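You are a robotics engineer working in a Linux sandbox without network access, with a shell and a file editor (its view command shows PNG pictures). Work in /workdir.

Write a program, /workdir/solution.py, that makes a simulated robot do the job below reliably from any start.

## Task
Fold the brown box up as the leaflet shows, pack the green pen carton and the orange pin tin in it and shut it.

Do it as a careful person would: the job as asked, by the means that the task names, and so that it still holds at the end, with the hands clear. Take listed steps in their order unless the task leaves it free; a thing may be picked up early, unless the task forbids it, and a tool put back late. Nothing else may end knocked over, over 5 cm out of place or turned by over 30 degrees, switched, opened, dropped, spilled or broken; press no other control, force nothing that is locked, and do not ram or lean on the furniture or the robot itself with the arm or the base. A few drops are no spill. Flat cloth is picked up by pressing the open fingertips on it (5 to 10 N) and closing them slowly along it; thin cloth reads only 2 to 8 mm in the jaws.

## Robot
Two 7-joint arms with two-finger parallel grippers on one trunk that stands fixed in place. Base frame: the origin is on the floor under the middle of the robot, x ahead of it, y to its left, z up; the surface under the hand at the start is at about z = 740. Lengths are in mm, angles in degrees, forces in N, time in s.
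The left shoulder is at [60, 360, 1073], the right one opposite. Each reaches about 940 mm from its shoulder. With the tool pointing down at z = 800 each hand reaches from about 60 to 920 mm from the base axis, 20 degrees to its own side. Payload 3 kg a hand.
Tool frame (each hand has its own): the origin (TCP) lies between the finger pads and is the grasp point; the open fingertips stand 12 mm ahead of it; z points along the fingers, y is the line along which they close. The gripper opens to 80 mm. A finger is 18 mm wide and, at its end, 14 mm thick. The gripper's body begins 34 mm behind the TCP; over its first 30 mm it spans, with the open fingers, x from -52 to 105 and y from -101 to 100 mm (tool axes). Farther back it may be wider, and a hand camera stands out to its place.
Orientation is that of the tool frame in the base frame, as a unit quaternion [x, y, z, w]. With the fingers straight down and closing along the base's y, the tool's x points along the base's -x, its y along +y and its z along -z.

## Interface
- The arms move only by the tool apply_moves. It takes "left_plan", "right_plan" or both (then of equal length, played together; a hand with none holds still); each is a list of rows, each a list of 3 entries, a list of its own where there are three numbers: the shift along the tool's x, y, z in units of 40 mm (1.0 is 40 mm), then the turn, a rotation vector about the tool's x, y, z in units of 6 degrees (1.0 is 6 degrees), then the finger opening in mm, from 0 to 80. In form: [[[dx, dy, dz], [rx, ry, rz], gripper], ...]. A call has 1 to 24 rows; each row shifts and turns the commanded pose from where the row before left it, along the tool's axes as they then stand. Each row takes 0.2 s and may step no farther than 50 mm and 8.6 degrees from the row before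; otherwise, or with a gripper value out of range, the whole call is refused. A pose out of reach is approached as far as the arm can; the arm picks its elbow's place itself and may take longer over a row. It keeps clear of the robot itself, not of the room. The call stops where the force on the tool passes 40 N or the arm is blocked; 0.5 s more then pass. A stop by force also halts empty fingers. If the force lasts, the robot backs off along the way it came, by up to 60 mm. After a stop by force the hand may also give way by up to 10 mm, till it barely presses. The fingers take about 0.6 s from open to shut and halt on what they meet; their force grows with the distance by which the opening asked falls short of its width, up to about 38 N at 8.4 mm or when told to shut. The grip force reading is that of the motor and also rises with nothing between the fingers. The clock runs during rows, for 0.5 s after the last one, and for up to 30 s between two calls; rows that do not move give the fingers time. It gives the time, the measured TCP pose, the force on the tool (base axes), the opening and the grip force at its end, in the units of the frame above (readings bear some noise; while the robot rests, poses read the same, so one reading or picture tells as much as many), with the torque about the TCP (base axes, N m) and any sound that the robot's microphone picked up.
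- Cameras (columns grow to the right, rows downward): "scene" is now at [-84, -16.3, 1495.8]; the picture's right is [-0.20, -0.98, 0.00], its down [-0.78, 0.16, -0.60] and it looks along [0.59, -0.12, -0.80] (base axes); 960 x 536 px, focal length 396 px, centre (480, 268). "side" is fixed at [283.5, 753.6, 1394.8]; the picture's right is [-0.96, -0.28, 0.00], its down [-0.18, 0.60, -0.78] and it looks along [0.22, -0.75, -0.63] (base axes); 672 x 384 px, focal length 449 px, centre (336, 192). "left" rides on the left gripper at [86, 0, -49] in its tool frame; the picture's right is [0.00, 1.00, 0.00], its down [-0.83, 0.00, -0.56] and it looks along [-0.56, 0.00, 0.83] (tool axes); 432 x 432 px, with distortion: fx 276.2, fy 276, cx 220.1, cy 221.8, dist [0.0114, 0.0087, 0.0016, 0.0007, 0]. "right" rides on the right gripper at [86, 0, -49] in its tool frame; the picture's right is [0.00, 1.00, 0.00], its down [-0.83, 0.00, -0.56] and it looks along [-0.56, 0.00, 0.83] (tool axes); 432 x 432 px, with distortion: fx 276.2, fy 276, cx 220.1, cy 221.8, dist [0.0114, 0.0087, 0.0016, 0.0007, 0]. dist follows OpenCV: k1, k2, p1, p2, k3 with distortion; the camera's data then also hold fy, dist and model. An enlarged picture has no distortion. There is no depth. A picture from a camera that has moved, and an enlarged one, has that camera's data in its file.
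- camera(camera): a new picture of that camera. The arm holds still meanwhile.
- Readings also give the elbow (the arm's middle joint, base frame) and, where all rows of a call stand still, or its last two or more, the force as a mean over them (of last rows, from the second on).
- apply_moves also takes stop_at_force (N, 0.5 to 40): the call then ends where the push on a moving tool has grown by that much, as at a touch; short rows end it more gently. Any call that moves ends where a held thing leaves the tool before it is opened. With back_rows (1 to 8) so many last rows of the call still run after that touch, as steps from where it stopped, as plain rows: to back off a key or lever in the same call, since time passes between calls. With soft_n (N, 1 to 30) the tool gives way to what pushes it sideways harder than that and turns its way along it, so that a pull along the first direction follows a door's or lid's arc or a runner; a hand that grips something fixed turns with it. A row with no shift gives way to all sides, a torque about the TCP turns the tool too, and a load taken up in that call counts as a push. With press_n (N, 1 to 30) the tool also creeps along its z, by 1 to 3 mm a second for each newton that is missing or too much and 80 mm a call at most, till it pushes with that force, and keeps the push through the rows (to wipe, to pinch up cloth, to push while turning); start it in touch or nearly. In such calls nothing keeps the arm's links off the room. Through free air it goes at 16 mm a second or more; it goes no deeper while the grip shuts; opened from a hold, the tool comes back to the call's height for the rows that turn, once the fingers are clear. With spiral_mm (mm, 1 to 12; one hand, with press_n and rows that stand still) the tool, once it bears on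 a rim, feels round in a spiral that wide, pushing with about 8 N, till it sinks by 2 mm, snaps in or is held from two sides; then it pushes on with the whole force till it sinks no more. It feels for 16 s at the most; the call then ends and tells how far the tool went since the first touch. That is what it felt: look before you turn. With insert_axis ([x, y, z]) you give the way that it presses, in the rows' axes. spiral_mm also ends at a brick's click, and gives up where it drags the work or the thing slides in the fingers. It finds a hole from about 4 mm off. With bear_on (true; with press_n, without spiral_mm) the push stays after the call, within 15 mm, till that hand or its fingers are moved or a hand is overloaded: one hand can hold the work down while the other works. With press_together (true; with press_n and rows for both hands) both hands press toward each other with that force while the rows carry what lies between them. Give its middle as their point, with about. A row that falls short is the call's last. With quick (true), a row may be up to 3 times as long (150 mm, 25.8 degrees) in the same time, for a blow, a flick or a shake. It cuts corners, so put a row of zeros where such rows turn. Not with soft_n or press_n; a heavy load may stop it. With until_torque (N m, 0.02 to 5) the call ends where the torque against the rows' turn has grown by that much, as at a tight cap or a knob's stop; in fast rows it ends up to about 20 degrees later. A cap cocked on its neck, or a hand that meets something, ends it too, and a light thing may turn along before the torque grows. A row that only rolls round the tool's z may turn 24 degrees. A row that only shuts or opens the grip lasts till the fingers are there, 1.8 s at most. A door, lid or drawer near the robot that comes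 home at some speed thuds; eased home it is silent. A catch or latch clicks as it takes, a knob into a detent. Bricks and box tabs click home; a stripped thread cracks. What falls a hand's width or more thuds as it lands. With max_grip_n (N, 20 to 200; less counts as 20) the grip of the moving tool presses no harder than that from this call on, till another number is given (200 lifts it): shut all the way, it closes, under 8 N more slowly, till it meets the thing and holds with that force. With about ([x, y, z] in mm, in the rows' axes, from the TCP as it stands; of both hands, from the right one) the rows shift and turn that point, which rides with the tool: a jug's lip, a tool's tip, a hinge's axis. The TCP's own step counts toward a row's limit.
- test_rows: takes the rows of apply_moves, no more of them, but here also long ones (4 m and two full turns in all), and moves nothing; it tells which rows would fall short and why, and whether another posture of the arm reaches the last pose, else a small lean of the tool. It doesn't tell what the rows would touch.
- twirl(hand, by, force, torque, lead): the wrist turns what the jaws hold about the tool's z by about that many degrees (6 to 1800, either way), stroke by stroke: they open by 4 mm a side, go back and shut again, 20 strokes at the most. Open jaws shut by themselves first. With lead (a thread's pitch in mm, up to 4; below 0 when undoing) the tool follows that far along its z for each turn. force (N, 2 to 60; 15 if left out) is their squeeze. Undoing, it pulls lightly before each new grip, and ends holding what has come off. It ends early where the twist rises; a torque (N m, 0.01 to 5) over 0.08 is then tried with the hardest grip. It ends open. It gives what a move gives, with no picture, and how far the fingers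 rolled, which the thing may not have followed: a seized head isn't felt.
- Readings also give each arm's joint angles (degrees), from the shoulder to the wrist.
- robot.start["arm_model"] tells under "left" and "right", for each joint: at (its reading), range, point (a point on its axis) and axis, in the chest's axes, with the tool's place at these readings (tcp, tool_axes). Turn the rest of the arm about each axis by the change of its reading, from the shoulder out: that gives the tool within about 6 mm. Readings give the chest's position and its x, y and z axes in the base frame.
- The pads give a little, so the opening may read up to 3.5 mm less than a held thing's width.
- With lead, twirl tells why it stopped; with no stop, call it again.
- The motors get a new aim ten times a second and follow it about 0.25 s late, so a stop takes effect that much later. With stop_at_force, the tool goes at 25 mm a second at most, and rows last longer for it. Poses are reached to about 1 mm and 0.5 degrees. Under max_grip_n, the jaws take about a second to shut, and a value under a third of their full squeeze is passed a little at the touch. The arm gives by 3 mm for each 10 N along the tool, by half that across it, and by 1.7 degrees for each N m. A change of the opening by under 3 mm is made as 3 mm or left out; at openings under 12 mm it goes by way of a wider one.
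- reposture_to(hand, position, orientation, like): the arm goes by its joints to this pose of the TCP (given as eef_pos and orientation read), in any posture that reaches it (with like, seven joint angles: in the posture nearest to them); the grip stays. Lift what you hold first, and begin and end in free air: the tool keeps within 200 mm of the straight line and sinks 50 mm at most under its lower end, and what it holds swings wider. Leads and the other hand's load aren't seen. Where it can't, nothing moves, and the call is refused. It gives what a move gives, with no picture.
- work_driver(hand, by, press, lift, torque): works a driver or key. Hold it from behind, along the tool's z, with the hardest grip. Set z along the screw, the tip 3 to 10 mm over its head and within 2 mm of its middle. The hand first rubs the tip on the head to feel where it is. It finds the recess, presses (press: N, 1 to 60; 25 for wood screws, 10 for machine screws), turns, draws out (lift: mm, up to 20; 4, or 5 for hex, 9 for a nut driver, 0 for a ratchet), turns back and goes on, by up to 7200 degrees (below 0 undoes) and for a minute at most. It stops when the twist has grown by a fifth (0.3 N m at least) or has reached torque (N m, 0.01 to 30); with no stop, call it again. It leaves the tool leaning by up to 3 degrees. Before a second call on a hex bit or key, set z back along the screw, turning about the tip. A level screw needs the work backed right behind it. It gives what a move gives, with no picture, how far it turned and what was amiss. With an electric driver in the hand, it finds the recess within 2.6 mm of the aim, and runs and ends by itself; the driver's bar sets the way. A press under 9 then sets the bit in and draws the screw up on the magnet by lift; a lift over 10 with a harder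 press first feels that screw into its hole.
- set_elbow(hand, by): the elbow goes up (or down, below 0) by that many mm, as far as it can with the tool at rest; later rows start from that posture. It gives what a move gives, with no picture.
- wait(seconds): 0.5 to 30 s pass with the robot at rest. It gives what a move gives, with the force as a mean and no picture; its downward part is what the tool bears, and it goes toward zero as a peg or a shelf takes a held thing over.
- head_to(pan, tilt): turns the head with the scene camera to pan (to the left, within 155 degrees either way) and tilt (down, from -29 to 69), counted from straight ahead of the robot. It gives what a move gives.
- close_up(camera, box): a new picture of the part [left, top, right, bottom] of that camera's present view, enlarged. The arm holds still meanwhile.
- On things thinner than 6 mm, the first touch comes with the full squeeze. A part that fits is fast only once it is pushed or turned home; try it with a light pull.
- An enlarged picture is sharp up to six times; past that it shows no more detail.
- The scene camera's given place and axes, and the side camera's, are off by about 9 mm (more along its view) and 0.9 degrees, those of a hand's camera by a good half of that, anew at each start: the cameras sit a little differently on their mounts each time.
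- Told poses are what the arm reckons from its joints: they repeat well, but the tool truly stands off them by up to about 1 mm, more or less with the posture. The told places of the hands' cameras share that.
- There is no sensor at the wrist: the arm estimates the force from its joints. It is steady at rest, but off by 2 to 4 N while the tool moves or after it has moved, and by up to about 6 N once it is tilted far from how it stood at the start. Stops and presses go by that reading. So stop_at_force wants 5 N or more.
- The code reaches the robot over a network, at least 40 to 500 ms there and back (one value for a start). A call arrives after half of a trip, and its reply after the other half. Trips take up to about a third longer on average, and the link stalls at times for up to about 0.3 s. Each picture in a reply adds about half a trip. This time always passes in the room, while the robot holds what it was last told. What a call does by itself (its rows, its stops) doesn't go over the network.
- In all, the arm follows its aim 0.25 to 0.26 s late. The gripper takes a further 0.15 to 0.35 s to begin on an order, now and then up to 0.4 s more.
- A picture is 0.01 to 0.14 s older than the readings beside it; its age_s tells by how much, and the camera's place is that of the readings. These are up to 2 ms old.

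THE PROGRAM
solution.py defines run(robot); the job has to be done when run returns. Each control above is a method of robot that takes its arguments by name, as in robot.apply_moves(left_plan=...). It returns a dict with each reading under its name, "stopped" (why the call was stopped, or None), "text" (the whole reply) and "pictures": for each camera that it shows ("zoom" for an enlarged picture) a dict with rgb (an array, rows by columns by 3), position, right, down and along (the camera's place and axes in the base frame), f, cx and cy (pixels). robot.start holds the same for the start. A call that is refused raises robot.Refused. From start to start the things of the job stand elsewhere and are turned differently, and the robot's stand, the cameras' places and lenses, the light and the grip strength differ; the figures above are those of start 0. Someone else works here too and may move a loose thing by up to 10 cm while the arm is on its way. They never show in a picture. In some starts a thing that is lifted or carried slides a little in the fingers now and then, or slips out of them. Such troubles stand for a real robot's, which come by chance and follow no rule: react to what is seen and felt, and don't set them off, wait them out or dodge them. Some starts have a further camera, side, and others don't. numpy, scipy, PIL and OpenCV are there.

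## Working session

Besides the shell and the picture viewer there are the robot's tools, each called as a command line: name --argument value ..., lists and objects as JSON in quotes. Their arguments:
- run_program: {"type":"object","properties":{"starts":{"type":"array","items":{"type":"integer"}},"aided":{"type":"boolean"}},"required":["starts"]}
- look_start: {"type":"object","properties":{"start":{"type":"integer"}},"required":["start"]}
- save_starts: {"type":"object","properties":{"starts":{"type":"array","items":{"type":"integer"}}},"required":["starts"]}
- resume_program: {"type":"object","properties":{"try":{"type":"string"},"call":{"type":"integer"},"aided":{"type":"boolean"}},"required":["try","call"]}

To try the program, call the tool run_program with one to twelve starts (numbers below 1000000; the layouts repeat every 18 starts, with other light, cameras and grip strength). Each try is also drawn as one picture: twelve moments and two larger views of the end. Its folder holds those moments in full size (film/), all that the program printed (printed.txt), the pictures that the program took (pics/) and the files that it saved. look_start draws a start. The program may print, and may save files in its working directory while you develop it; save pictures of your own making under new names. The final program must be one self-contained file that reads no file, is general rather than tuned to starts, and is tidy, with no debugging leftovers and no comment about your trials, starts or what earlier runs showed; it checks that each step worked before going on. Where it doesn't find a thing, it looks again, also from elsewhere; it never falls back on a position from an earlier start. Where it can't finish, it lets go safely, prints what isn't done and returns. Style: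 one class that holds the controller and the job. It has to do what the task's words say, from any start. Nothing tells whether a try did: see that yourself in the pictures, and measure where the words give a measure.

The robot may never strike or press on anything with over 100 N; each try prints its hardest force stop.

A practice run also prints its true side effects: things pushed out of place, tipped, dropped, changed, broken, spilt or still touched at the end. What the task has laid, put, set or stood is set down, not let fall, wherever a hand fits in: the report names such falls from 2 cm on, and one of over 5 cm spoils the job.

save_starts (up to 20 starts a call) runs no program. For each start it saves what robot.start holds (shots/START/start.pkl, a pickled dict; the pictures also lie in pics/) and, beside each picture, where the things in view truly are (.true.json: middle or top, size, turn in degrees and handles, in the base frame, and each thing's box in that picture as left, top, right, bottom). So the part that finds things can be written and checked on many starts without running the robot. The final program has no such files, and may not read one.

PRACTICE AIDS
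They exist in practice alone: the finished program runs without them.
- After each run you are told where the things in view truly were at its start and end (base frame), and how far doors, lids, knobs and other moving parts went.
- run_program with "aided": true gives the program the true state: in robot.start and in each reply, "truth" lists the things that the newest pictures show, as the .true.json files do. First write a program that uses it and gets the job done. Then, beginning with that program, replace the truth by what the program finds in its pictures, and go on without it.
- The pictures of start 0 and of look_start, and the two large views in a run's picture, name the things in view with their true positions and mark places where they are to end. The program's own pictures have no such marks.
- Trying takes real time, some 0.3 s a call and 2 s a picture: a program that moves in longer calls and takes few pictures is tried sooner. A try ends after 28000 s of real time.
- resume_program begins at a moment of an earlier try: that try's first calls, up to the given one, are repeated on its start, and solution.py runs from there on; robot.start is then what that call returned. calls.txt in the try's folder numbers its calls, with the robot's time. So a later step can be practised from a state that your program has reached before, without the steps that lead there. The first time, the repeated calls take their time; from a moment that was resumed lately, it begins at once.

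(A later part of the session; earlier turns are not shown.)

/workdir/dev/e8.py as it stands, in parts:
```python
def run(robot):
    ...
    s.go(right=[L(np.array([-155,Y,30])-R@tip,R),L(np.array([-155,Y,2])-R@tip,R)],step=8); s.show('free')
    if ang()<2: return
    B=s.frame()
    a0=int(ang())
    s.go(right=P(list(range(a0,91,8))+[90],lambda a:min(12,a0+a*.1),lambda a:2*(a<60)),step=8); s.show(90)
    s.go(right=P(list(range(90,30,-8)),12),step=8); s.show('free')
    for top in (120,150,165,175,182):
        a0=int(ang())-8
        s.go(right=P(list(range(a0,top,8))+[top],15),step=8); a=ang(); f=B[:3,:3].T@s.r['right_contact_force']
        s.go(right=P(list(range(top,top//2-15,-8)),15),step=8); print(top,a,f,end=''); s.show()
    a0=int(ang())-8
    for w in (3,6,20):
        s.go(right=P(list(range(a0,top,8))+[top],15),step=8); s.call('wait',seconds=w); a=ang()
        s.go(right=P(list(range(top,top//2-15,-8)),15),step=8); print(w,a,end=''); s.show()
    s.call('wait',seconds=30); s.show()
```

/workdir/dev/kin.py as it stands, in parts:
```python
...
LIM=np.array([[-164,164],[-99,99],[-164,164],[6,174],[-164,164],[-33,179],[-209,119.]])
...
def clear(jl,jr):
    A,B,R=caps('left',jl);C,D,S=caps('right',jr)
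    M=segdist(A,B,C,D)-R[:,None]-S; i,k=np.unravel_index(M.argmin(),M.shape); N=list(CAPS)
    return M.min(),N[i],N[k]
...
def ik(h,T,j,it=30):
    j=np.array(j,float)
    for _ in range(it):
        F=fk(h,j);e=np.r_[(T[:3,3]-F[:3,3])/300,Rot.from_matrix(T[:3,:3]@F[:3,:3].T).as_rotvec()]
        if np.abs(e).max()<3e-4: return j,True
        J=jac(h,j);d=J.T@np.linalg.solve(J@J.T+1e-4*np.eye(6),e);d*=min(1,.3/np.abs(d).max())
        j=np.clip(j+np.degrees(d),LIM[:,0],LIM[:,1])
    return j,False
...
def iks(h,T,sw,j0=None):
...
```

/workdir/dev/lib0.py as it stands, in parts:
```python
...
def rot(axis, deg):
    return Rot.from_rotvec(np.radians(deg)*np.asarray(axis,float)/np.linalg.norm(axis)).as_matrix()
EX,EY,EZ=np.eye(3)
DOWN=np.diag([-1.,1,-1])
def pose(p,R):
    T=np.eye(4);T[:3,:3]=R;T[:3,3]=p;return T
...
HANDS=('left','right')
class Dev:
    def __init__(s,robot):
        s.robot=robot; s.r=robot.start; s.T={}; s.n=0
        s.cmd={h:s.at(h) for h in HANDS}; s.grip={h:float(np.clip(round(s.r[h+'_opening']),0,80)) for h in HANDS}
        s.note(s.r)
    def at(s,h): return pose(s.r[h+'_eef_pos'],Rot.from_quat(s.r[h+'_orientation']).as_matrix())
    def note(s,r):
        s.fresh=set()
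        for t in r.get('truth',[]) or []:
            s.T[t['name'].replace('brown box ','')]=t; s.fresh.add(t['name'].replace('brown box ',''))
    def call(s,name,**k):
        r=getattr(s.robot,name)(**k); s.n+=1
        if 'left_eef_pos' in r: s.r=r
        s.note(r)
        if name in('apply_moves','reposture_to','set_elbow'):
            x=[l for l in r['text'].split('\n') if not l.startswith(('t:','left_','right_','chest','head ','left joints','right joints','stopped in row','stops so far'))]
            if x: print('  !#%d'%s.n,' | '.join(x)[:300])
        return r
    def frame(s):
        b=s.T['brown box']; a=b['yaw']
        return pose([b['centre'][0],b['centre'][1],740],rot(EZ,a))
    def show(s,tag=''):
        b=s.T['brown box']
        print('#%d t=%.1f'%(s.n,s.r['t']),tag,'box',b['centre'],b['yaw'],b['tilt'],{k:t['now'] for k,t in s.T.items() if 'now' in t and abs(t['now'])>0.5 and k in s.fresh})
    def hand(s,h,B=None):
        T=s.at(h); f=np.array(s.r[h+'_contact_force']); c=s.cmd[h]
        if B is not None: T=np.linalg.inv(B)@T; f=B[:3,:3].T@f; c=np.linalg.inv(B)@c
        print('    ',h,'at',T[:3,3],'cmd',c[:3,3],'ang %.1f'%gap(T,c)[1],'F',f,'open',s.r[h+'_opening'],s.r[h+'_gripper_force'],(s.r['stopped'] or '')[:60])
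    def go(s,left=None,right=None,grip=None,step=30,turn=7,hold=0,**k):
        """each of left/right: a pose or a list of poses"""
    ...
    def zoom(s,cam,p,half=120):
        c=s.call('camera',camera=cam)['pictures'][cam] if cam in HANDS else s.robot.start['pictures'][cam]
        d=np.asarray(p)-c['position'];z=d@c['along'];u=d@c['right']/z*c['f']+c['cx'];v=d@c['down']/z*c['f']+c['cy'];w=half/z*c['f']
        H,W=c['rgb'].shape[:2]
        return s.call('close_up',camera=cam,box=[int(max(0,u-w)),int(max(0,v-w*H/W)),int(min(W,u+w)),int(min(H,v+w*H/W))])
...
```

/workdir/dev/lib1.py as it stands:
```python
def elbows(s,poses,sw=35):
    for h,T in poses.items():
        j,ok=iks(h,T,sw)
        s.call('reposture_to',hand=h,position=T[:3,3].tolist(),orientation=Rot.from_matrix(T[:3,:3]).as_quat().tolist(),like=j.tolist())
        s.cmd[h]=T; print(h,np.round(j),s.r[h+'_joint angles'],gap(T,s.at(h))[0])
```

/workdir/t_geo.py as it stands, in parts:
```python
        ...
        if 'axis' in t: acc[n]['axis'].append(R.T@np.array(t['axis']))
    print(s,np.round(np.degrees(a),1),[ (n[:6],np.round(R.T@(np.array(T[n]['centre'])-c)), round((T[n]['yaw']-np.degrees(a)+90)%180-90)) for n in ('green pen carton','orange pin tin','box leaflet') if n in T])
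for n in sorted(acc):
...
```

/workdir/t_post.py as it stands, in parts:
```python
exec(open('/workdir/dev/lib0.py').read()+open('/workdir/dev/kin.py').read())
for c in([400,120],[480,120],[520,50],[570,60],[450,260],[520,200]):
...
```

```bash
cd /workdir; cat > sim.py <<'EOF'
"""Own rough model of the blank and two floating hands, for designing motions."""
import numpy as np, mujoco, cv2
from scipy.spatial.transform import Rotation as Rot
from scipy.spatial import ConvexHull
exec(open('/workdir/dev/lib0.py').read().split('class Dev')[0]); exec(open('/workdir/dev/kin.py').read())
def rect(x0,x1,y0,y1): return [(x0,y0),(x1,y0),(x1,y1),(x0,y1)]
PAN={'floor':(None,None,None,0,[rect(-91.5,91.5,-73,81.5),rect(-91.5,91.5,-81.5,-77.5),rect(-32.5,32.5,-77.5,-73),rect(69,91.5,-77.5,-73),rect(-91.5,-69,-77.5,-73)]),
 'front wall':('floor',(0,-81.5),(-1,0),186,[rect(-93,93,-136.6,-81.5)]),
 'wall top':('front wall',(0,-136.6),(-1,0),178,[rect(-89,89,-143.4,-136.6)]),
 'inner wall':('wall top',(0,-143.4),(-1,0),174,[rect(-87,87,-196.3,-143.4),rect(34,68,-199.3,-196.3),rect(-68,-34,-199.3,-196.3)]),
 'back wall':('floor',(0,81.5),(1,0),183,[rect(-91.5,91.5,81.5,136.6)]),
 'lid':('back wall',(0,136.6),(1,0),174,[rect(-87,87,136.6,289.7)]),
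 'lid flap':('lid',(0,289.7),(1,0),164,[[(-82,289.7),(82,289.7),(70.5,335.5),(-70.5,335.5)]])}
for n,g in(('left',-1),('right',1)):
    PAN[n+' side']=('floor',(g*91.5,0),(0,-g),157,[rect(g*91.5,g*146.7,-78.3,78.3)])
    for m,k in(('front',-1),('back',1)):
        PAN[f'{n} {m} ear']=(n+' side',(g*120,k*78.3),(k,0),50,[[(g*x,k*y) for x,y in[(94.5,78.3),(145,78.3),(145,117),(135,137),(94.5,137)]]])
    PAN[n+' lid wing']=('lid',(g*87,200),(0,-g),139,[[(g*x,y) for x,y in[(87,142),(100,145),(112,152),(123,164),(130,178),(134.5,193),(134.5,263),(87,281)]]])
def boxv(x0,x1,y0,y1,z0,z1): return [(x,y,z) for x in(x0,x1) for y in(y0,y1) for z in(z0,z1)]
HAND={'body':boxv(-21,21,-100,100,-34,-35)+boxv(-32,32,-101,101,-60,-100),'blk':boxv(-52,-30,-15,15,-44,-95),
 'cam':[(89,y,-41.5) for y in(-13,13)]+[(105,y,-61) for y in(-13,13)]+[(68,y,-56) for y in(-13,13)]+[(84,y,-76) for y in(-13,13)],
 'wrist':[(44*np.cos(a),44*np.sin(a),z) for a in np.arange(8)*np.pi/4 for z in(-100,-230)]}
FING={'tip':boxv(-8.75,8.75,0,14.5,-5,12.3),'shank':boxv(-8.75,8.75,1.5,14.5,-5,-5.1)+boxv(-10.5,10.5,4,26,-33,-34)}
class Refused(Exception): pass
class Local:
    Refused=Refused
    def __init__(s,x=500,y=80,yaw=0,mu=.5,muf=.9,mut=.5,k=1.2,angles=None,kin=True,goods=((402,-190,144),(562,-185,0)),latch=True):
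        s.meshes={}; s.kin=kin; s.latch=latch
        def geom(name,V,**a):
            V=np.array(V,float)/1000; s.meshes[name]=V
            lo,hi=V.min(0),V.max(0); at=' '.join(f'{k}="{v}"' for k,v in a.items())
            if len(V)==8 and all(np.all((np.abs(V[:,i]-lo[i])<1e-9)|(np.abs(V[:,i]-hi[i])<1e-9)) for i in range(3)):
                return f'<geom name="{name}" type="box" pos="{" ".join(map(str,(lo+hi)/2))}" size="{" ".join(map(str,(hi-lo)/2))}" {at}/>'
            assets.append(f'<mesh name="{name}" vertex="{" ".join(map(str,V.ravel()))}"/>'); return f'<geom name="{name}" type="mesh" mesh="{name}" {at}/>'
        assets=[]
        def body(n):
            par,pv,ax,L,polys=PAN[n]
            t=f'<body name="{n}"'+(f' pos="{x/1000} {y/1000} .7415" euler="0 0 {yaw}"><freejoint/>' if par is None else f'><joint name="{n}" pos="{pv[0]/1000} {pv[1]/1000} 0" axis="{ax[0]} {ax[1]} 0" range="-100 160" stiffness="{k*L/1000}" damping="{k*L/1000*.03}" armature="2e-5"/>')
            for i,p in enumerate(polys): t+=geom(f'{n}:{i}',[(a,b,z) for a,b in p for z in(-1.5,1.5)],density=165,friction=f'{mu} 0 0')
            return t+''.join(body(c) for c in PAN if PAN[c][0]==n)+'</body>'
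        w=body('floor'); act=''; eq=''
        s.cmd={'left':pose([533,156,980],DOWN),'right':pose([535,-237,1013],DOWN)}
        s.j={'left':np.array([16.2,1.2,7.1,131.6,-.1,47.1,23.7]),'right':np.array([9.1,-5.6,5.3,134.3,.7,51.3,14.])}
        for h in HANDS:
            w+=f'<body name="{h}" gravcomp="1" pos="{" ".join(map(str,s.cmd[h][:3,3]/1000))}" quat="0 0 1 0"><freejoint name="{h}"/><inertial pos="0 0 0" mass="3" diaginertia=".03 .03 .03"/>'
            for n,V in HAND.items(): w+=geom(f'{h}/{n}',V,friction=f'{muf} 0 0')
            for f,g in(('p',1),('m',-1)):
                w+=f'<body gravcomp="1"><joint name="{h}{f}" type="slide" axis="0 {g} 0" range="0 .04" damping="150" armature="1"/>'
                for n,V in FING.items(): w+=geom(f'{h}/{n}{f}',np.array(V)*[1,g,1],mass=.02,friction=f'{muf} 0 0',contype=2 if h=='left' else 4,conaffinity=5 if h=='left' else 3)
                w+='</body>'; act+=f'<position joint="{h}{f}" kp="9000" forcerange="-35 35"/>'
            w+='</body>'; eq+=f'<joint joint1="{h}p" joint2="{h}m" solref=".004 1"/>'
        for (n,V,m),(gx,gy,ga) in zip((('green pen carton',boxv(-70,70,-21,21,-9,9),.04),('orange pin tin',[(27*np.cos(a),27*np.sin(a),z) for a in np.arange(16)*np.pi/8 for z in(-9,9)],.04)),goods):
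            w+=f'<body name="{n}" pos="{gx/1000} {gy/1000} .749" euler="0 0 {ga}"><freejoint/>'+geom(n,V,mass=m,friction='.5 0 0')+'</body>'
        xml=f'<mujoco><option timestep=".001" integrator="implicitfast" cone="elliptic" impratio="10"/><default><geom solref=".004 1" solimp=".95 .99 .001"/></default><asset>{"".join(assets)}</asset><worldbody><geom name="table" type="plane" size="2 2 .1" pos="0 0 .74" friction="{mut} 0 0"/>{w}</worldbody><actuator>{act}</actuator><equality>{eq}</equality></mujoco>'
        s.m=m=mujoco.MjModel.from_xml_string(xml); s.d=d=mujoco.MjData(m)
        s.names=[n for n in PAN if n!='floor']; s.qa=np.array([m.joint(n).qposadr[0] for n in s.names]); s.slow=np.zeros(len(s.names))
        for n,a in (angles or {}).items(): d.qpos[m.joint(n).qposadr[0]]=m.qpos_spring[m.joint(n).qposadr[0]]=np.radians(a)
        s.grip={h:80. for h in HANDS}; s.aim=dict(s.cmd); s.F={h:np.zeros(3) for h in HANDS}
        for h in HANDS: d.qpos[m.joint(h+'p').qposadr[0]]=d.qpos[m.joint(h+'m').qposadr[0]]=.04
        s.hb={h:(m.body(h).id,m.joint(h).qposadr[0],m.joint(h).dofadr[0]) for h in HANDS}
        s.gb={n:m.geom(n).bodyid[0] for n in s.meshes}; s.hull={n:ConvexHull(V) for n,V in s.meshes.items()}
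        s.frames=[]; s.touch={}; s.minclear=(999,); s.warn=set(); s.clicked=False
        mujoco.mj_forward(m,d); s.run(.1); s.start=s.read()
    def at(s,h):
        q=s.d.qpos[s.hb[h][1]:][:7]; return pose(q[:3]*1000,Rot.from_quat(q[[4,5,6,3]]).as_matrix())
    def run(s,T,to=None,stop=None):
        m,d=s.m,s.d; n=int(round(T/.004)); A=dict(s.aim); to=to or {}
        W={h:Rot.from_matrix(A[h][:3,:3].T@to[h][:3,:3]).as_rotvec() if h in to else np.zeros(3) for h in HANDS}
        Q={h:Rot.from_matrix(A[h][:3,:3]).as_quat()[[3,0,1,2]] for h in HANDS}; e=np.zeros(3); f6=np.zeros(6)
        for i in range(n):
            u=(i+1)/n
            for k,h in enumerate(HANDS):
                b,qa,va=s.hb[h]; p=A[h][:3,3]+(to[h][:3,3]-A[h][:3,3])*u if h in to else A[h][:3,3]
                v=(to[h][:3,3]-A[h][:3,3])/1000/T if h in to else 0
                q=Q[h].copy(); mujoco.mju_quatIntegrate(q,W[h],u); mujoco.mju_subQuat(e,q,d.qpos[qa+3:qa+7])
                F=2600*(p/1000-d.qpos[qa:qa+3]); s.F[h]=-F
                d.qfrc_applied[va:va+3]=F+150*(v-d.qvel[va:va+3]); d.qfrc_applied[va+3:va+6]=34*e+1.8*(W[h]/T-d.qvel[va+3:va+6])
                d.ctrl[2*k:2*k+2]+=np.clip(s.grip[h]/2000-d.ctrl[2*k],-.0003,.0003) if d.time>0 else .04
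            mujoco.mj_step(m,d,4)
            a=np.degrees(d.qpos[s.qa]); r=np.degrees(m.qpos_spring[s.qa])
            for bound,tau in((6+.45*np.abs(a),.1),(3.7+.38*np.abs(a),3.)): r+=(np.clip(r,a-bound,a+bound)-r)*.004/tau
            m.qpos_spring[s.qa]=np.radians(r)
            if s.latch and not s.clicked and np.all(np.abs(a[:3]-90)<[5,12,12]) and abs(a[:3].sum()-270)<4:
                s.clicked=True; print('   [tabs home]')
            if s.clicked:
                m.qpos_spring[s.qa[:3]]=np.pi/2
                for nm in s.names[:3]: m.joint(nm).stiffness[0]=3; m.joint(nm).damping[0]=.05
            if i%10==0:
                for c in range(d.ncon):
                    g=sorted(m.geom(x).name for x in d.contact[c].geom); t=[x for x in g if '/' in x]
                    if t and(len(t)==2 or 'tip' not in t[0]):
                        mujoco.mj_contactForce(m,d,c,f6); key=' x '.join(x.split(':')[0] for x in g); s.touch[key]=max(s.touch.get(key,0),round(f6[0],1))
            if any(np.linalg.norm(s.F[h]-(stop[1][h] if stop else 0))>(stop[0] if stop else 40) for h in to):
                for h in HANDS: s.aim[h]=s.cmd[h]=s.at(h)
                return True
        s.aim.update(to)
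    def read(s,stopped=None):
        d,m=s.d,s.m; r={'t':d.time,'stopped':stopped,'text':stopped or '','pictures':{}}
        for h in HANDS:
            T=s.at(h); r.update({h+'_eef_pos':T[:3,3].round(1).tolist(),h+'_orientation':Rot.from_matrix(T[:3,:3]).as_quat().tolist(),h+'_contact_force':s.F[h].round(1).tolist(),h+'_opening':round(2000*d.qpos[m.joint(h+'p').qposadr[0]],1),h+'_gripper_force':round(-d.actuator_force[0 if h=='left' else 2],1),h+'_joint angles':s.j[h].round(1).tolist()})
        r['truth']=[]
        for n,b in(('brown box','floor'),('green pen carton',)*2,('orange pin tin',)*2):
            R=d.body(b).xmat.reshape(3,3); r['truth'].append(dict(name=n,centre=(d.body(b).xpos*1000).round().tolist(),yaw=round(np.degrees(np.arctan2(R[1,0],R[0,0]))),tilt=round(np.degrees(np.arccos(min(1,R[2,2]))))))
        r['truth']+=[dict(name='brown box '+n,now=round(float(np.degrees(d.qpos[a])),1)) for n,a in zip(s.names,s.qa)]
        return r
    def track(s):
        if not s.kin: return
        for h in HANDS:
            s.j[h],ok=ik(h,s.cmd[h],s.j[h],8)
            if not ok: s.warn.add(h+' out of reach')
            mg=np.minimum(s.j[h]-LIM[:,0],LIM[:,1]-s.j[h])
            if mg.min()<4: s.warn.add(f'{h} joint {mg.argmin()+1} at limit')
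        s.minclear=min(s.minclear,clear(s.j['left'],s.j['right']))
    def apply_moves(s,left_plan=None,right_plan=None,stop_at_force=None,**k):
        P={h:p for h,p in(('left',left_plan),('right',right_plan)) if p}; stop=(stop_at_force,dict(s.F)) if stop_at_force else None
        for i in range(len(next(iter(P.values())))):
            T=.2
            for h,p in P.items():
                sh,tu,g=p[i]; sh=np.array(sh)*40; assert np.linalg.norm(sh)<=50 and np.linalg.norm(tu)*6<=(24 if abs(tu[0])+abs(tu[1])+np.abs(sh).sum()<1e-3 else 8.6) and 0<=g<=80
                s.cmd[h]=s.cmd[h]@pose(sh,Rot.from_rotvec(np.array(tu)*6,degrees=True).as_matrix()); s.grip[h]=g
                if stop: T=max(T,np.linalg.norm(sh)/25)
            s.track()
            if s.run(T,{h:s.cmd[h] for h in P},stop): s.run(.5); return s.read('stopped: force')
            if s.film and int(s.d.time/s.film)>len(s.frames)-s.f0: s.snap()
        s.run(.7); return s.read()
    film=0; f0=0
    def wait(s,seconds): s.run(seconds); return s.read()
    def reposture_to(s,hand,position,orientation,like=None):
        T=pose(position,Rot.from_quat(orientation).as_matrix()); s.cmd[hand]=T; s.run(2.5,{hand:T}); s.run(.5)
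        s.j[hand]=ik(hand,T,like if like is not None else s.j[hand])[0]; return s.read()
    def report(s):
        if s.touch or s.warn or s.minclear[0]<15: print('      touches',s.touch,s.warn or '','clear %.0f'%s.minclear[0],*s.minclear[1:])
        s.touch={}; s.warn=set(); s.minclear=(999,)
    def snap(s,tag=''):
        d=s.d; fl=d.body('floor'); R=fl.xmat.reshape(3,3); B=pose(fl.xpos*1000,rot(EZ,np.degrees(np.arctan2(R[1,0],R[0,0])))); tris=[]
        for n,V in s.meshes.items():
            if 'wrist' in n: continue
            b=s.gb[n]; Rb=d.xmat[b].reshape(3,3); Wd=(V@Rb.T*1000+d.xpos[b]*1000-B[:3,3])@B[:3,:3]; H=s.hull[n]
            col=(200,150,150) if n.startswith('left/') else (150,150,210) if n.startswith('right/') else (60,140,40) if 'green' in n else (30,120,240) if 'orange' in n else (60,170,210) if 'ear' in n or 'wing' in n else (100,150,190)
            N=H.equations[:,:3]@Rb.T@B[:3,:3]
            for t,nn in zip(H.simplices,N): tris.append((Wd[t],nn,col,'/' in n))
        s.frames.append((f'{d.time:.1f} {tag}',tris))
def draw(frames,file,views=((-125,35),),centre=(0,0,50),scale=.8,size=(330,250),cols=4):
    ims=[]
    for tag,tris in frames:
        for az,el in views:
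            e=np.array([np.cos(np.radians(az))*np.cos(np.radians(el)),np.sin(np.radians(az))*np.cos(np.radians(el)),np.sin(np.radians(el))]); r=np.cross(EZ,e); r/=np.linalg.norm(r); u=np.cross(e,r)
            im=np.full((size[1],size[0],3),255,np.uint8); zb=np.full(im.shape[:2],-1e9); yy,xx=np.mgrid[:size[1],:size[0]]; hand=np.zeros_like(im); hz=zb.copy()
            for V,n,col,ish in tris:
                if n@e<.01: continue
                V=V-centre; P=np.c_[V@r*scale+size[0]/2,size[1]/2-V@u*scale]; mk=np.zeros(zb.shape,np.uint8); cv2.fillConvexPoly(mk,(P*8).astype(np.int32),1,shift=3); mk=mk>0
                z=np.clip((n@V[0]-(n@r)*(xx[mk]-size[0]/2)/scale-(n@u)*(size[1]/2-yy[mk])/scale)/(n@e),(V@e).min(),(V@e).max())
                Z,I=(hz,hand) if ish else (zb,im); w=z>Z[mk]; Z[yy[mk][w],xx[mk][w]]=z[w]; I[yy[mk][w],xx[mk][w]]=np.array(col)*(.65+.35*n@np.array([-.35,-.55,.75]))
            f=hz>zb; im[f]=(im[f]*.35+hand[f]*.65); cv2.putText(im,tag,(3,12),0,.4,(0,0,0)); im[-1]=0; im[:,-1]=0; ims.append(im)
    ims+=[ims[0]*0]*(-len(ims)%cols)
    cv2.imwrite(file,np.vstack([np.hstack(ims[i:i+cols]) for i in range(0,len(ims),cols)]))
EOF
cat > t1.py <<'EOF'
import sim,time
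src=''.join(open('dev/'+f).read() for f in('lib0.py','kin.py','lib1.py','e8.py')); exec(src)
r=sim.Local(574,65,-14); t=time.time(); run(r); r.report(); print(time.time()-t, r.d.time)
r.snap(); sim.draw(r.frames,'m0.png',views=((-125,35),(-90,0)),cols=2)
EOF
python t1.py
```

```text
#0 t=0.1  box [574.0, 65.0, 741.0] -14 0 {}
  !#1 
left [-41.  40.  63. 111. -26.  51. -72.] [-41.0, 39.8, 63.0, 111.0, -25.8, 50.9, -71.8] 0.05252975102523467
  !#2 
right [-43.  34.  91. 138. -45.  53.   4.] [-43.1, 34.3, 91.0, 138.2, -45.3, 52.5, 3.7] 0.021014224427982307
  !#3 
  !#4 
  !#5 stopped: force
z0 -5.5595616686332505e-05
  !#6 
     left at [45.  30.5 16.9] cmd [45. 30.  6.] ang 0.3 F [ 0.   1.1 28.4] open 50.0 -0.0 
  !#7 
     right at [-157.6  -51.5   12.7] cmd [-151.2  -50.    12.7] ang 0.3 F [-16.6  -3.9   0.1] open -0.5 -2.1 
     left at [47.  30.7 16.9] cmd [45. 30.  6.] ang 0.3 F [ 5.   1.7 28.4] open 50.0 0.0 
#7 t=14.3  box [576.0, 64.0, 741.0] -13 0 {}
  !#8 
     right at [-146.8  -50.5   45.2] cmd [-141.6  -50.    42.1] ang 0.1 F [-13.7  -1.6   8. ] open -0.4 -1.7 
#8 t=17.2 24 box [577.0, 64.0, 741.0] -13 0 {'left side': 35.5}
  !#9 
#9 t=19.5 free box [577.0, 64.0, 741.0] -13 0 {'left side': 14.0, 'right side': 0.6}
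  !#10 
#10 t=22.6 90 box [577.0, 64.0, 741.0] -13 0 {'left side': 88.9}
  !#11 
#11 t=24.9 free box [577.0, 64.0, 741.0] -13 0 {'left side': 44.7}
  !#12 
  !#13 
120 117.2 [-4.1 -0.1  2.3]#13 t=30.7  box [577.0, 64.0, 741.0] -13 0 {'left side': 61.1}
  !#14 
  !#15 
150 142.9 [-6.9 -0.   9.9]#15 t=37.3  box [577.0, 64.0, 741.0] -13 0 {'left side': 76.1, 'left front ear': -8.7, 'left back ear': -10.3}
  !#16 
  !#17 
165 158.5 [-3.7 -0.  10.3]#17 t=44.1  box [577.0, 64.0, 741.0] -13 0 {'left side': 85.0, 'left front ear': -37.7, 'left back ear': -38.4}
  !#18 
  !#19 
175 165.0 [-3.6 -0.  16.7]#19 t=50.9  box [577.0, 64.0, 741.0] -13 0 {'left side': 128.8, 'left front ear': -43.7, 'left back ear': -45.7}
  !#20 
  !#21 
182 168.2 [-3.3 -0.  23.4]#21 t=57.5  box [577.0, 64.0, 741.0] -13 0 {'left side': 129.9, 'left front ear': -47.0, 'left back ear': -48.2}
  !#22 
  !#24 
3 168.2#24 t=67.3  box [578.0, 64.0, 741.0] -13 0 {'left side': 129.9, 'left front ear': -50.8, 'left back ear': -51.1}
  !#25 
  !#27 
6 168.2#27 t=80.1  box [578.0, 64.0, 741.0] -13 0 {'left side': 129.9, 'left front ear': -51.8, 'left back ear': -51.8}
  !#28 
  !#30 
20 167.8#30 t=106.9  box [578.0, 63.0, 741.0] -13 0 {'left side': 129.9, 'left front ear': -51.9, 'left back ear': -52.0}
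#31 t=136.9  box [578.0, 63.0, 741.0] -13 0 {'left side': 129.9, 'left front ear': -51.9, 'left back ear': -52.0}
      touches {'left side x left/body': np.float64(8.5)}  clear 15 disc m7
38.31289029121399 136.92000000028972
```

```bash
cd /workdir; cat > t2.py <<'EOF'
exec(open('dev/lib0.py').read().split('class Dev')[0]); exec(open('dev/kin.py').read())
import itertools
def best(TL,TR,sws=(0,20,35,50,65)):
    out=[]
    JL={a:iks('left',TL,a) for a in sws}; JR={a:iks('right',TR,a) for a in sws}
    mg=lambda j:np.minimum(j-LIM[:,0],LIM[:,1]-j).min()
    for a in sws:
        (jl,o1),(jr,o2)=JL[a],JR[a]
        c=clear(jl,jr); out.append('%d:%s'%(a,'%.0f/%.0f(%s,%s)'%(c[0],min(mg(jl),mg(jr)),c[1],c[2]) if o1 and o2 else '-'))
    return ' '.join(out)
A0=DOWN; A1=rot(EZ,180)@DOWN
for c in ((450,50),(550,50),(480,200)):
  B=pose([*c,740],np.eye(3)); L=lambda p,R:B@pose(p,R)
  for dy in (0,40):
    print(c,dy,'near fold ',best(L([50,dy,15],rot(EY,8)@A1),L([-69,-dy,40],A0)))
    print(c,dy,'far fold  ',best(L([69,dy,40],A1),L([-50,-dy,15],rot(EY,-8)@A0)))
  print(c,'across',best(L([45,30,15],rot(EX,-15)@rot(EZ,-90)@DOWN),L([-69,-50,40],rot(EZ,90)@DOWN)))
EOF
python t2.py; cat t_rect.py | head -40
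```

```text
(450, 50) 0 near fold  0:-63/42(br,m7) 20:-56/37(disc,m7) 35:-34/26(disc,m7) 50:-19/21(disc,m7) 65:-12/19(disc,m7)
(450, 50) 0 far fold   0:-56/44(disc,m7) 20:-39/21(disc,m7) 35:-18/16(disc,m7) 50:-7/14(disc,m7) 65:-2/14(disc,m7)
(450, 50) 40 near fold  0:-39/36(disc,m7) 20:9/36(disc,m7) 35:35/26(disc,m7) 50:43/22(h2,blk) 65:43/20(h2,blk)
(450, 50) 40 far fold   0:-28/38(disc,m7) 20:28/20(disc,m7) 35:43/15(blk,h2) 50:43/14(blk,h2) 65:43/15(blk,h2)
(450, 50) across 0:-31/35(disc,m7) 20:27/38(h2,blk) 35:27/40(h2,blk) 50:27/38(h2,blk) 65:27/26(h2,blk)
(550, 50) 0 near fold  0:-73/53(br,m7) 20:-64/50(disc,m7) 35:-55/40(disc,m7) 50:-43/33(disc,m7) 65:-36/22(disc,m7)
(550, 50) 0 far fold   0:-53/52(br,m7) 20:-58/37(disc,m7) 35:-44/30(disc,m7) 50:-33/27(disc,m7) 65:-27/24(disc,m7)
(550, 50) 40 near fold  0:-41/50(disc,m7) 20:-11/51(disc,m7) 35:10/41(disc,m7) 50:24/34(disc,m7) 65:33/23(disc,m7)
(550, 50) 40 far fold   0:-35/49(disc,m7) 20:2/37(disc,m7) 35:23/30(disc,m7) 50:35/28(disc,m7) 65:41/25(disc,m7)
(550, 50) across 0:-35/49(disc,m7) 20:16/52(disc,m7) 35:27/45(h2,blk) 50:27/34(h2,blk) 65:27/23(h2,blk)
(480, 200) 0 near fold  0:-36/43(disc,m7) 20:-64/43(disc,m7) 35:-54/33(disc,m7) 50:-43/28(disc,m7) 65:-37/23(disc,m7)
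(480, 200) 0 far fold   0:-38/41(disc,m7) 20:-58/33(disc,m7) 35:-43/26(disc,m7) 50:-33/22(disc,m7) 65:-29/20(disc,m7)
(480, 200) 40 near fold  0:-43/39(disc,m7) 20:-15/42(disc,m7) 35:8/32(disc,m7) 50:21/26(disc,m7) 65:27/23(disc,m7)
(480, 200) 40 far fold   0:-42/39(disc,m7) 20:-1/31(disc,m7) 35:20/23(disc,m7) 50:30/20(disc,m7) 65:34/19(disc,m7)
(480, 200) across 0:-13/38(disc,m7) 20:-2/35(disc,m7) 35:27/39(h2,blk) 50:27/36(h2,blk) 65:27/25(h2,blk)
import json,numpy as np,cv2
cam=json.load(open('runs/002_start6/pics/008_zoom.json')); im=cv2.imread('runs/002_start6/pics/008_zoom.png')
a=np.radians(23.3); c=np.array([535,147,743.])
S=3
Y,X=np.meshgrid(np.arange(360,-240,-1/S),np.arange(180,-180,-1/S))
P=np.stack([c[0]+np.cos(a)*X-np.sin(a)*Y,c[1]+np.sin(a)*X+np.cos(a)*Y,0*X+c[2]],-1)-cam['position']
z=P@cam['along'];u=P@cam['right']/z*cam['f']+cam['cx'];v=P@cam['down']/z*cam['f']+cam['cy']
o=cv2.remap(im,u.astype('f4'),v.astype('f4'),cv2.INTER_CUBIC)
for y in range(-240,360,20):
    cv2.line(o,((360-y)*S,0),((360-y)*S,12),(255,255,255));cv2.putText(o,str(y),((360-y)*S-12,25),0,.4,(255,255,255))
for x in range(-180,180,20):
    cv2.line(o,(0,(180-x)*S),(12,(180-x)*S),(255,255,255));cv2.putText(o,str(x),(14,(180-x)*S+4),0,.4,(255,255,255))
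cv2.imwrite('m0.png',o)
```

```bash
cd /workdir; cat > t3.py <<'EOF'
import json,numpy as np,cv2,pickle,glob
ims=[]
for k in range(18):
    st=pickle.load(open(f'shots/{k}/start.pkl','rb')); T={}
    for f in glob.glob(f'shots/{k}/pics/*.true.json'):
        for t in json.load(open(f))['things']: T[t['name']]=t
    b=T['brown box']; a=np.radians(b['yaw']); c=b['centre']; S=.3
    Y,X=np.meshgrid(np.arange(650,-550,-1/S),np.arange(480,-300,-1/S))
    W=np.stack([c[0]+np.cos(a)*X-np.sin(a)*Y,c[1]+np.sin(a)*X+np.cos(a)*Y,0*X+741],-1)
    o=[]
    for cn in('scene',):
        cam=st['pictures'][cn]; P=W-cam['position']; z=P@cam['along'];u=P@cam['right']/z*cam['f']+cam['cx'];v=P@cam['down']/z*cam['f']+cam['cy']
        o.append(cv2.remap(cam['rgb'][...,::-1].copy(),u.astype('f4'),v.astype('f4'),cv2.INTER_AREA))
    o=o[0]; px=lambda x,y:(int((650-y)*S),int((480-x)*S))
    cv2.line(o,px(260,350),px(260,-250),(0,0,255)); cv2.putText(o,f'{k} {c[0]:.0f},{c[1]:.0f},{b["yaw"]:.0f}',(2,12),0,.45,(0,255,255))
    ims.append(o)
    lf=[t for n,t in T.items() if not n.startswith(('brown','green','orange'))]
    print(k,b['foot_top_z'],[(t['name'][:14],np.round(np.array([[np.cos(a),np.sin(a)],[-np.sin(a),np.cos(a)]])@(np.array(t.get('centre',t.get('top'))[:2])-c[:2])).tolist(),t.get('yaw',0)-b['yaw']) for t in lf if 'leaf' in t['name'] or 'sheet' in t['name']])
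ims+=[ims[0]*0]*2
cv2.imwrite('m0.png',np.vstack([np.hstack(ims[i:i+4]) for i in range(0,20,4)]))
EOF
python t3.py
```

```text
0 [740.0, 743.0] []
1 [740.0, 743.0] [('box leaflet', [376.0, 152.0], -83.0)]
2 [740.0, 743.0] []
3 [740.0, 743.0] [('box leaflet', [436.0, 118.0], -79.0)]
4 [740.0, 743.0] [('box leaflet', [305.0, 52.0], -76.0)]
5 [740.0, 743.0] []
6 [740.0, 743.0] []
7 [740.0, 743.0] []
8 [740.0, 743.0] []
9 [740.0, 743.0] [('box leaflet', [448.0, -80.0], -81.0)]
10 [740.0, 743.0] []
11 [740.0, 743.0] [('box leaflet', [301.0, 48.0], -97.0)]
12 [740.0, 743.0] [('box leaflet', [303.0, 143.0], -94.0)]
13 [740.0, 743.0] [('box leaflet', [303.0, 261.0], -53.0)]
14 [740.0, 743.0] []
15 [740.0, 743.0] [('box leaflet', [413.0, 163.0], -82.0)]
16 [740.0, 743.0] [('box leaflet', [354.0, 115.0], -86.0)]
17 [740.0, 743.0] []
```

View /workdir/m0.png

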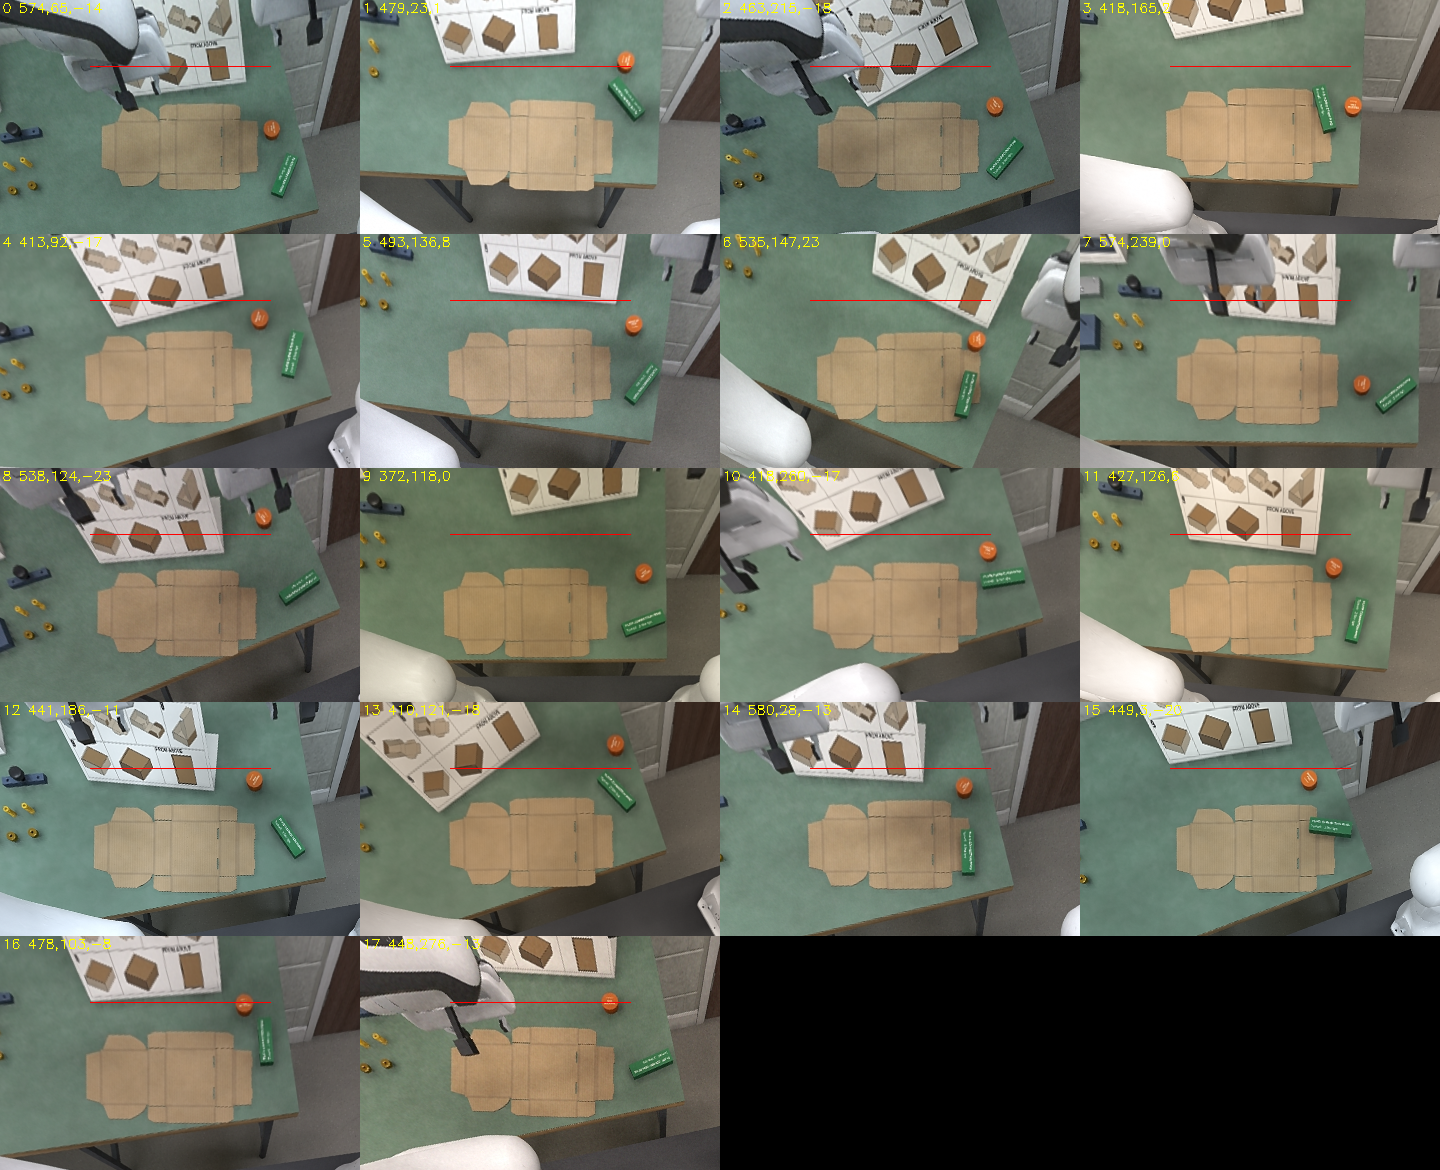

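```bash
cd /workdir; sed -i "s/x=\[l for l in r\['text'\].split('\\\\n') if not/x=[l for l in r['text'].split('\\\\n') if l and not/" dev/lib0.py; sed -i 's/round(f6\[0\],1))/round(float(f6[0]),1))/' sim.py
cat > dev/j1.py <<'EOF'
ACROSS={'left':rot(EZ,-90)@DOWN,'right':rot(EZ,90)@DOWN}
ALONG=DOWN
TIP=12.3
class Job(Dev):
    def sync(s): s.B=s.frame()
    def P(s,p,R): return s.B@pose(np.asarray(p,float)-R[:,2]*TIP,R)   # p: middle between the fingertips
    def here(s,h):
        T=np.linalg.inv(s.B)@s.cmd[h]; return T[:3,3]+T[:3,2]*TIP,T[:3,:3]
    def mark(s,tag):
        s.show(tag)
        if hasattr(s.robot,'snap'): s.robot.snap(tag); s.robot.report()
    def hop(s,h,p,R,g,z=85):
        q,R0=s.here(h)
        s.go(**{h:[s.P([q[0],q[1],max(q[2],z)],R0)]},step=25)
        s.go(**{h:[s.P([p[0],p[1],max(z,p[2])],R),s.P(p,R)]},grip={h:g},step=40,turn=8.5)
    def hold(s,h,x,y,R,g=80,z=3,by=9):
        s.hop(h,[x,y,z+8],R,g); s.go(**{h:s.P([x,y,z-by],R)},step=4)
    def pry(s,h,pivot,out,length,R,tilt=27):
        pivot=np.array([*pivot,1.5]); out=np.array(out,float); ax=np.cross(out,EZ)
        g0=min(80,length+26); g1=length+5
        c=pivot+out*(length+5-g0/2); c[2]=1.5
        R0=rot(ax,-1.5)@R
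        s.hop(h,c+8*EZ,R0,g0); s.go(**{h:s.P(c-6*EZ,R0)},step=4); s.hand(h,s.B)
        s.go(grip={h:g1},hold=3); s.hand(h,s.B); s.mark('squeezed')
        q=c-out*g1/2
        s.go(**{h:[s.P(q+rot(ax,t)@(c-q)-5*EZ,rot(ax,t)@R0) for t in np.arange(3,tilt+1,3)]},hold=4); s.hand(h,s.B); s.mark('pried')
        s.go(grip={h:g0},hold=2)
        s.go(**{h:s.P(c+25*EZ,R0)}); s.mark('free')
    def arc(s,pivot,out,length,angles,R,lead,depth=12,preload=2):
        pivot=np.array([*pivot,1.5]); out=np.array(out,float); res=[]; a0=angles[0]
        for a in angles:
            t=np.radians(a); u=out*np.cos(t)+EZ*np.sin(t); n=-out*np.sin(t)+EZ*np.cos(t)
            e=pivot+u*(length-preload*(a<60))-1.5*n
            e=e-depth*(EZ if a<90 else u); e[2]=max(e[2],4+(a-a0)*.75 if a<60 else 0)
            res.append(s.P(e+out*lead,R))
        return res
    def fold(s,h,pivot,out,length,R,top,g=80,dwell=5):
        lead=-g/2 if g else 14.5; out=np.array(out,float)
        s.hop(h,np.array([*pivot,4])+out*(length+6+lead),R,g,z=30)
        s.go(**{h:s.arc(pivot,out,length,list(range(8,top,7))+[top],R,lead)},step=8); s.hand(h,s.B); s.call('wait',seconds=dwell); s.mark('over')
        s.go(**{h:s.arc(pivot,out,length,list(range(top,65,-12)),R,lead,preload=0)},step=14)
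    def sides(s):
        elbows(s,dict(left=s.P([20,150,150],ALONG),right=s.P([0,-170,150],ALONG)))
        s.pry('right',[0,-143.4],-EY,53,ALONG); s.sync()
        for k in(-1,1):
            s.pry('right',[k*91.5,-55],k*EX,55.2,ACROSS['right']); s.sync()
        s.hold('left',20,110,ALONG)
        for k in(-1,1):
            s.sync(); s.fold('right',[k*91.5,-55],k*EX,55.2,ACROSS['right'],150)
            q,R=s.here('right'); s.go(right=s.P([q[0],q[1],85],R)); s.mark('side')
EOF
cat > loc.py <<'EOF'
import sim,time,sys
def load(*fs):
    g={}; exec(''.join(open('dev/'+f).read() for f in('lib0.py','kin.py','lib1.py')+fs),g); return g
EOF
cat > t1.py <<'EOF'
from loc import *
g=load('j1.py'); r=sim.Local(500,80,0,mut=.3,mu=.3); s=g['Job'](r); s.sync(); s.sides()
sim.draw(r.frames,'m0.png',views=((-125,35),),cols=4)
EOF
time python t1.py
```

```text
left [-67.  35.  82. 138. -50.  48.  50.] [-67.4, 35.3, 81.5, 137.9, -49.7, 48.5, 50.4] 0.0
right [-43.  36.  75. 131. -48.  50.  64.] [-42.6, 36.4, 74.6, 130.6, -48.3, 49.9, 64.5] 0.0
     right at [   0.  -162.3   13.9] cmd [   0.  -162.2    7.8] ang 0.2 F [ 0.  -0.1 15.9] open 79.0 0.1 
     right at [   0.  -164.3   13.9] cmd [   0.  -162.2    7.8] ang 0.6 F [ 0.  -5.4 15.9] open 59.7 7.7 
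#6 t=11.5 squeezed box [500.0, 82.0, 741.0] 0 0 {'wall top': 1.1, 'inner wall': -0.8}
     right at [   0.  -153.5   31.2] cmd [   0.  -153.4   20.8] ang 1.6 F [ 0.  -0.2 27.1] open 56.7 -5.7 
#7 t=14.8 pried box [500.0, 83.0, 742.0] 0 0 {'wall top': 2.4, 'inner wall': 1.6}
#9 t=17.6 free box [500.0, 92.0, 741.0] 0 0 {'wall top': 2.2, 'inner wall': 1.6}
     right at [-112.1  -55.    14. ] cmd [-112.   -55.     7.8] ang 0.3 F [-0.1  0.  16. ] open 80.0 0.0 
     right at [-114.1  -55.    14. ] cmd [-112.   -55.     7.8] ang 0.6 F [-5.5  0.  16.1] open 62.4 9.7 
#13 t=25.2 squeezed box [501.0, 93.0, 741.0] 0 0 {'wall top': 2.2, 'inner wall': 1.6}
     right at [-103.2  -55.    31.8] cmd [-103.1  -55.    21.3] ang 1.6 F [-0.1  0.  27.4] open 59.0 -5.5 
#14 t=28.5 pried box [502.0, 93.0, 741.0] 0 0 {'wall top': 2.2, 'inner wall': 1.6, 'left side': 9.1}
#16 t=31.3 free box [510.0, 93.0, 741.0] 1 0 {'wall top': 2.2, 'inner wall': 1.6, 'left side': 9.0}
     right at [112.1 -55.   14. ] cmd [112.  -55.    7.8] ang 0.3 F [ 0.1 -0.  16. ] open 80.0 0.0 
     right at [114.2 -54.9  14. ] cmd [112.  -55.    7.8] ang 0.6 F [ 5.4  0.2 16.1] open 62.3 9.6 
#20 t=37.9 squeezed box [509.0, 94.0, 741.0] 1 0 {'wall top': 2.2, 'inner wall': 1.6, 'left side': 9.0}
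     right at [103.2 -54.9  31.8] cmd [103.1 -55.   21.3] ang 1.6 F [ 0.1  0.1 27.4] open 58.9 -5.7 
#21 t=41.2 pried box [508.0, 94.0, 741.0] 1 0 {'wall top': 2.2, 'inner wall': 1.6, 'left side': 9.0, 'right side': 9.1}
#23 t=44.0 free box [500.0, 94.0, 741.0] 0 0 {'wall top': 2.2, 'inner wall': 1.6, 'left side': 9.0, 'right side': 9.0}
     right at [-16.9 -54.9  40.6] cmd [-14.8 -55.   36.7] ang 0.8 F [-5.4  0.2 10.2] open 80.2 0.8 
#30 t=61.4 over box [501.0, 94.0, 741.0] 1 0 {'wall top': 2.2, 'inner wall': 1.6, 'left side': 142.7, 'left front ear': -29.3, 'left back ear': -31.8, 'right side': 9.0}
      touches {}  clear 7 h2 blk
#32 t=64.8 side box [501.0, 94.0, 741.0] 1 0 {'wall top': 2.2, 'inner wall': 1.6, 'left side': 82.8, 'left front ear': -11.9, 'left back ear': -13.6, 'right side': 9.1}
     right at [ 16.9 -54.9  40.6] cmd [ 14.8 -55.   36.7] ang 0.8 F [ 5.4  0.3 10.1] open 80.2 0.7 
#36 t=77.9 over box [500.0, 94.0, 741.0] 0 0 {'wall top': 2.2, 'inner wall': 1.6, 'left side': 82.8, 'left front ear': -11.9, 'left back ear': -13.6, 'right side': 142.2, 'right front ear': -25.6, 'right back ear': -28.2}
      touches {}  clear 5 h2 blk
#38 t=81.3 side box [499.0, 94.0, 741.0] 0 0 {'wall top': 2.2, 'inner wall': 1.6, 'left side': 82.8, 'left front ear': -11.9, 'left back ear': -13.6, 'right side': 82.6, 'right front ear': -9.8, 'right back ear': -11.4}
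      touches {}  clear 5 h2 blk
real	0m21.216s
user	0m21.034s
sys	0m0.151s
```

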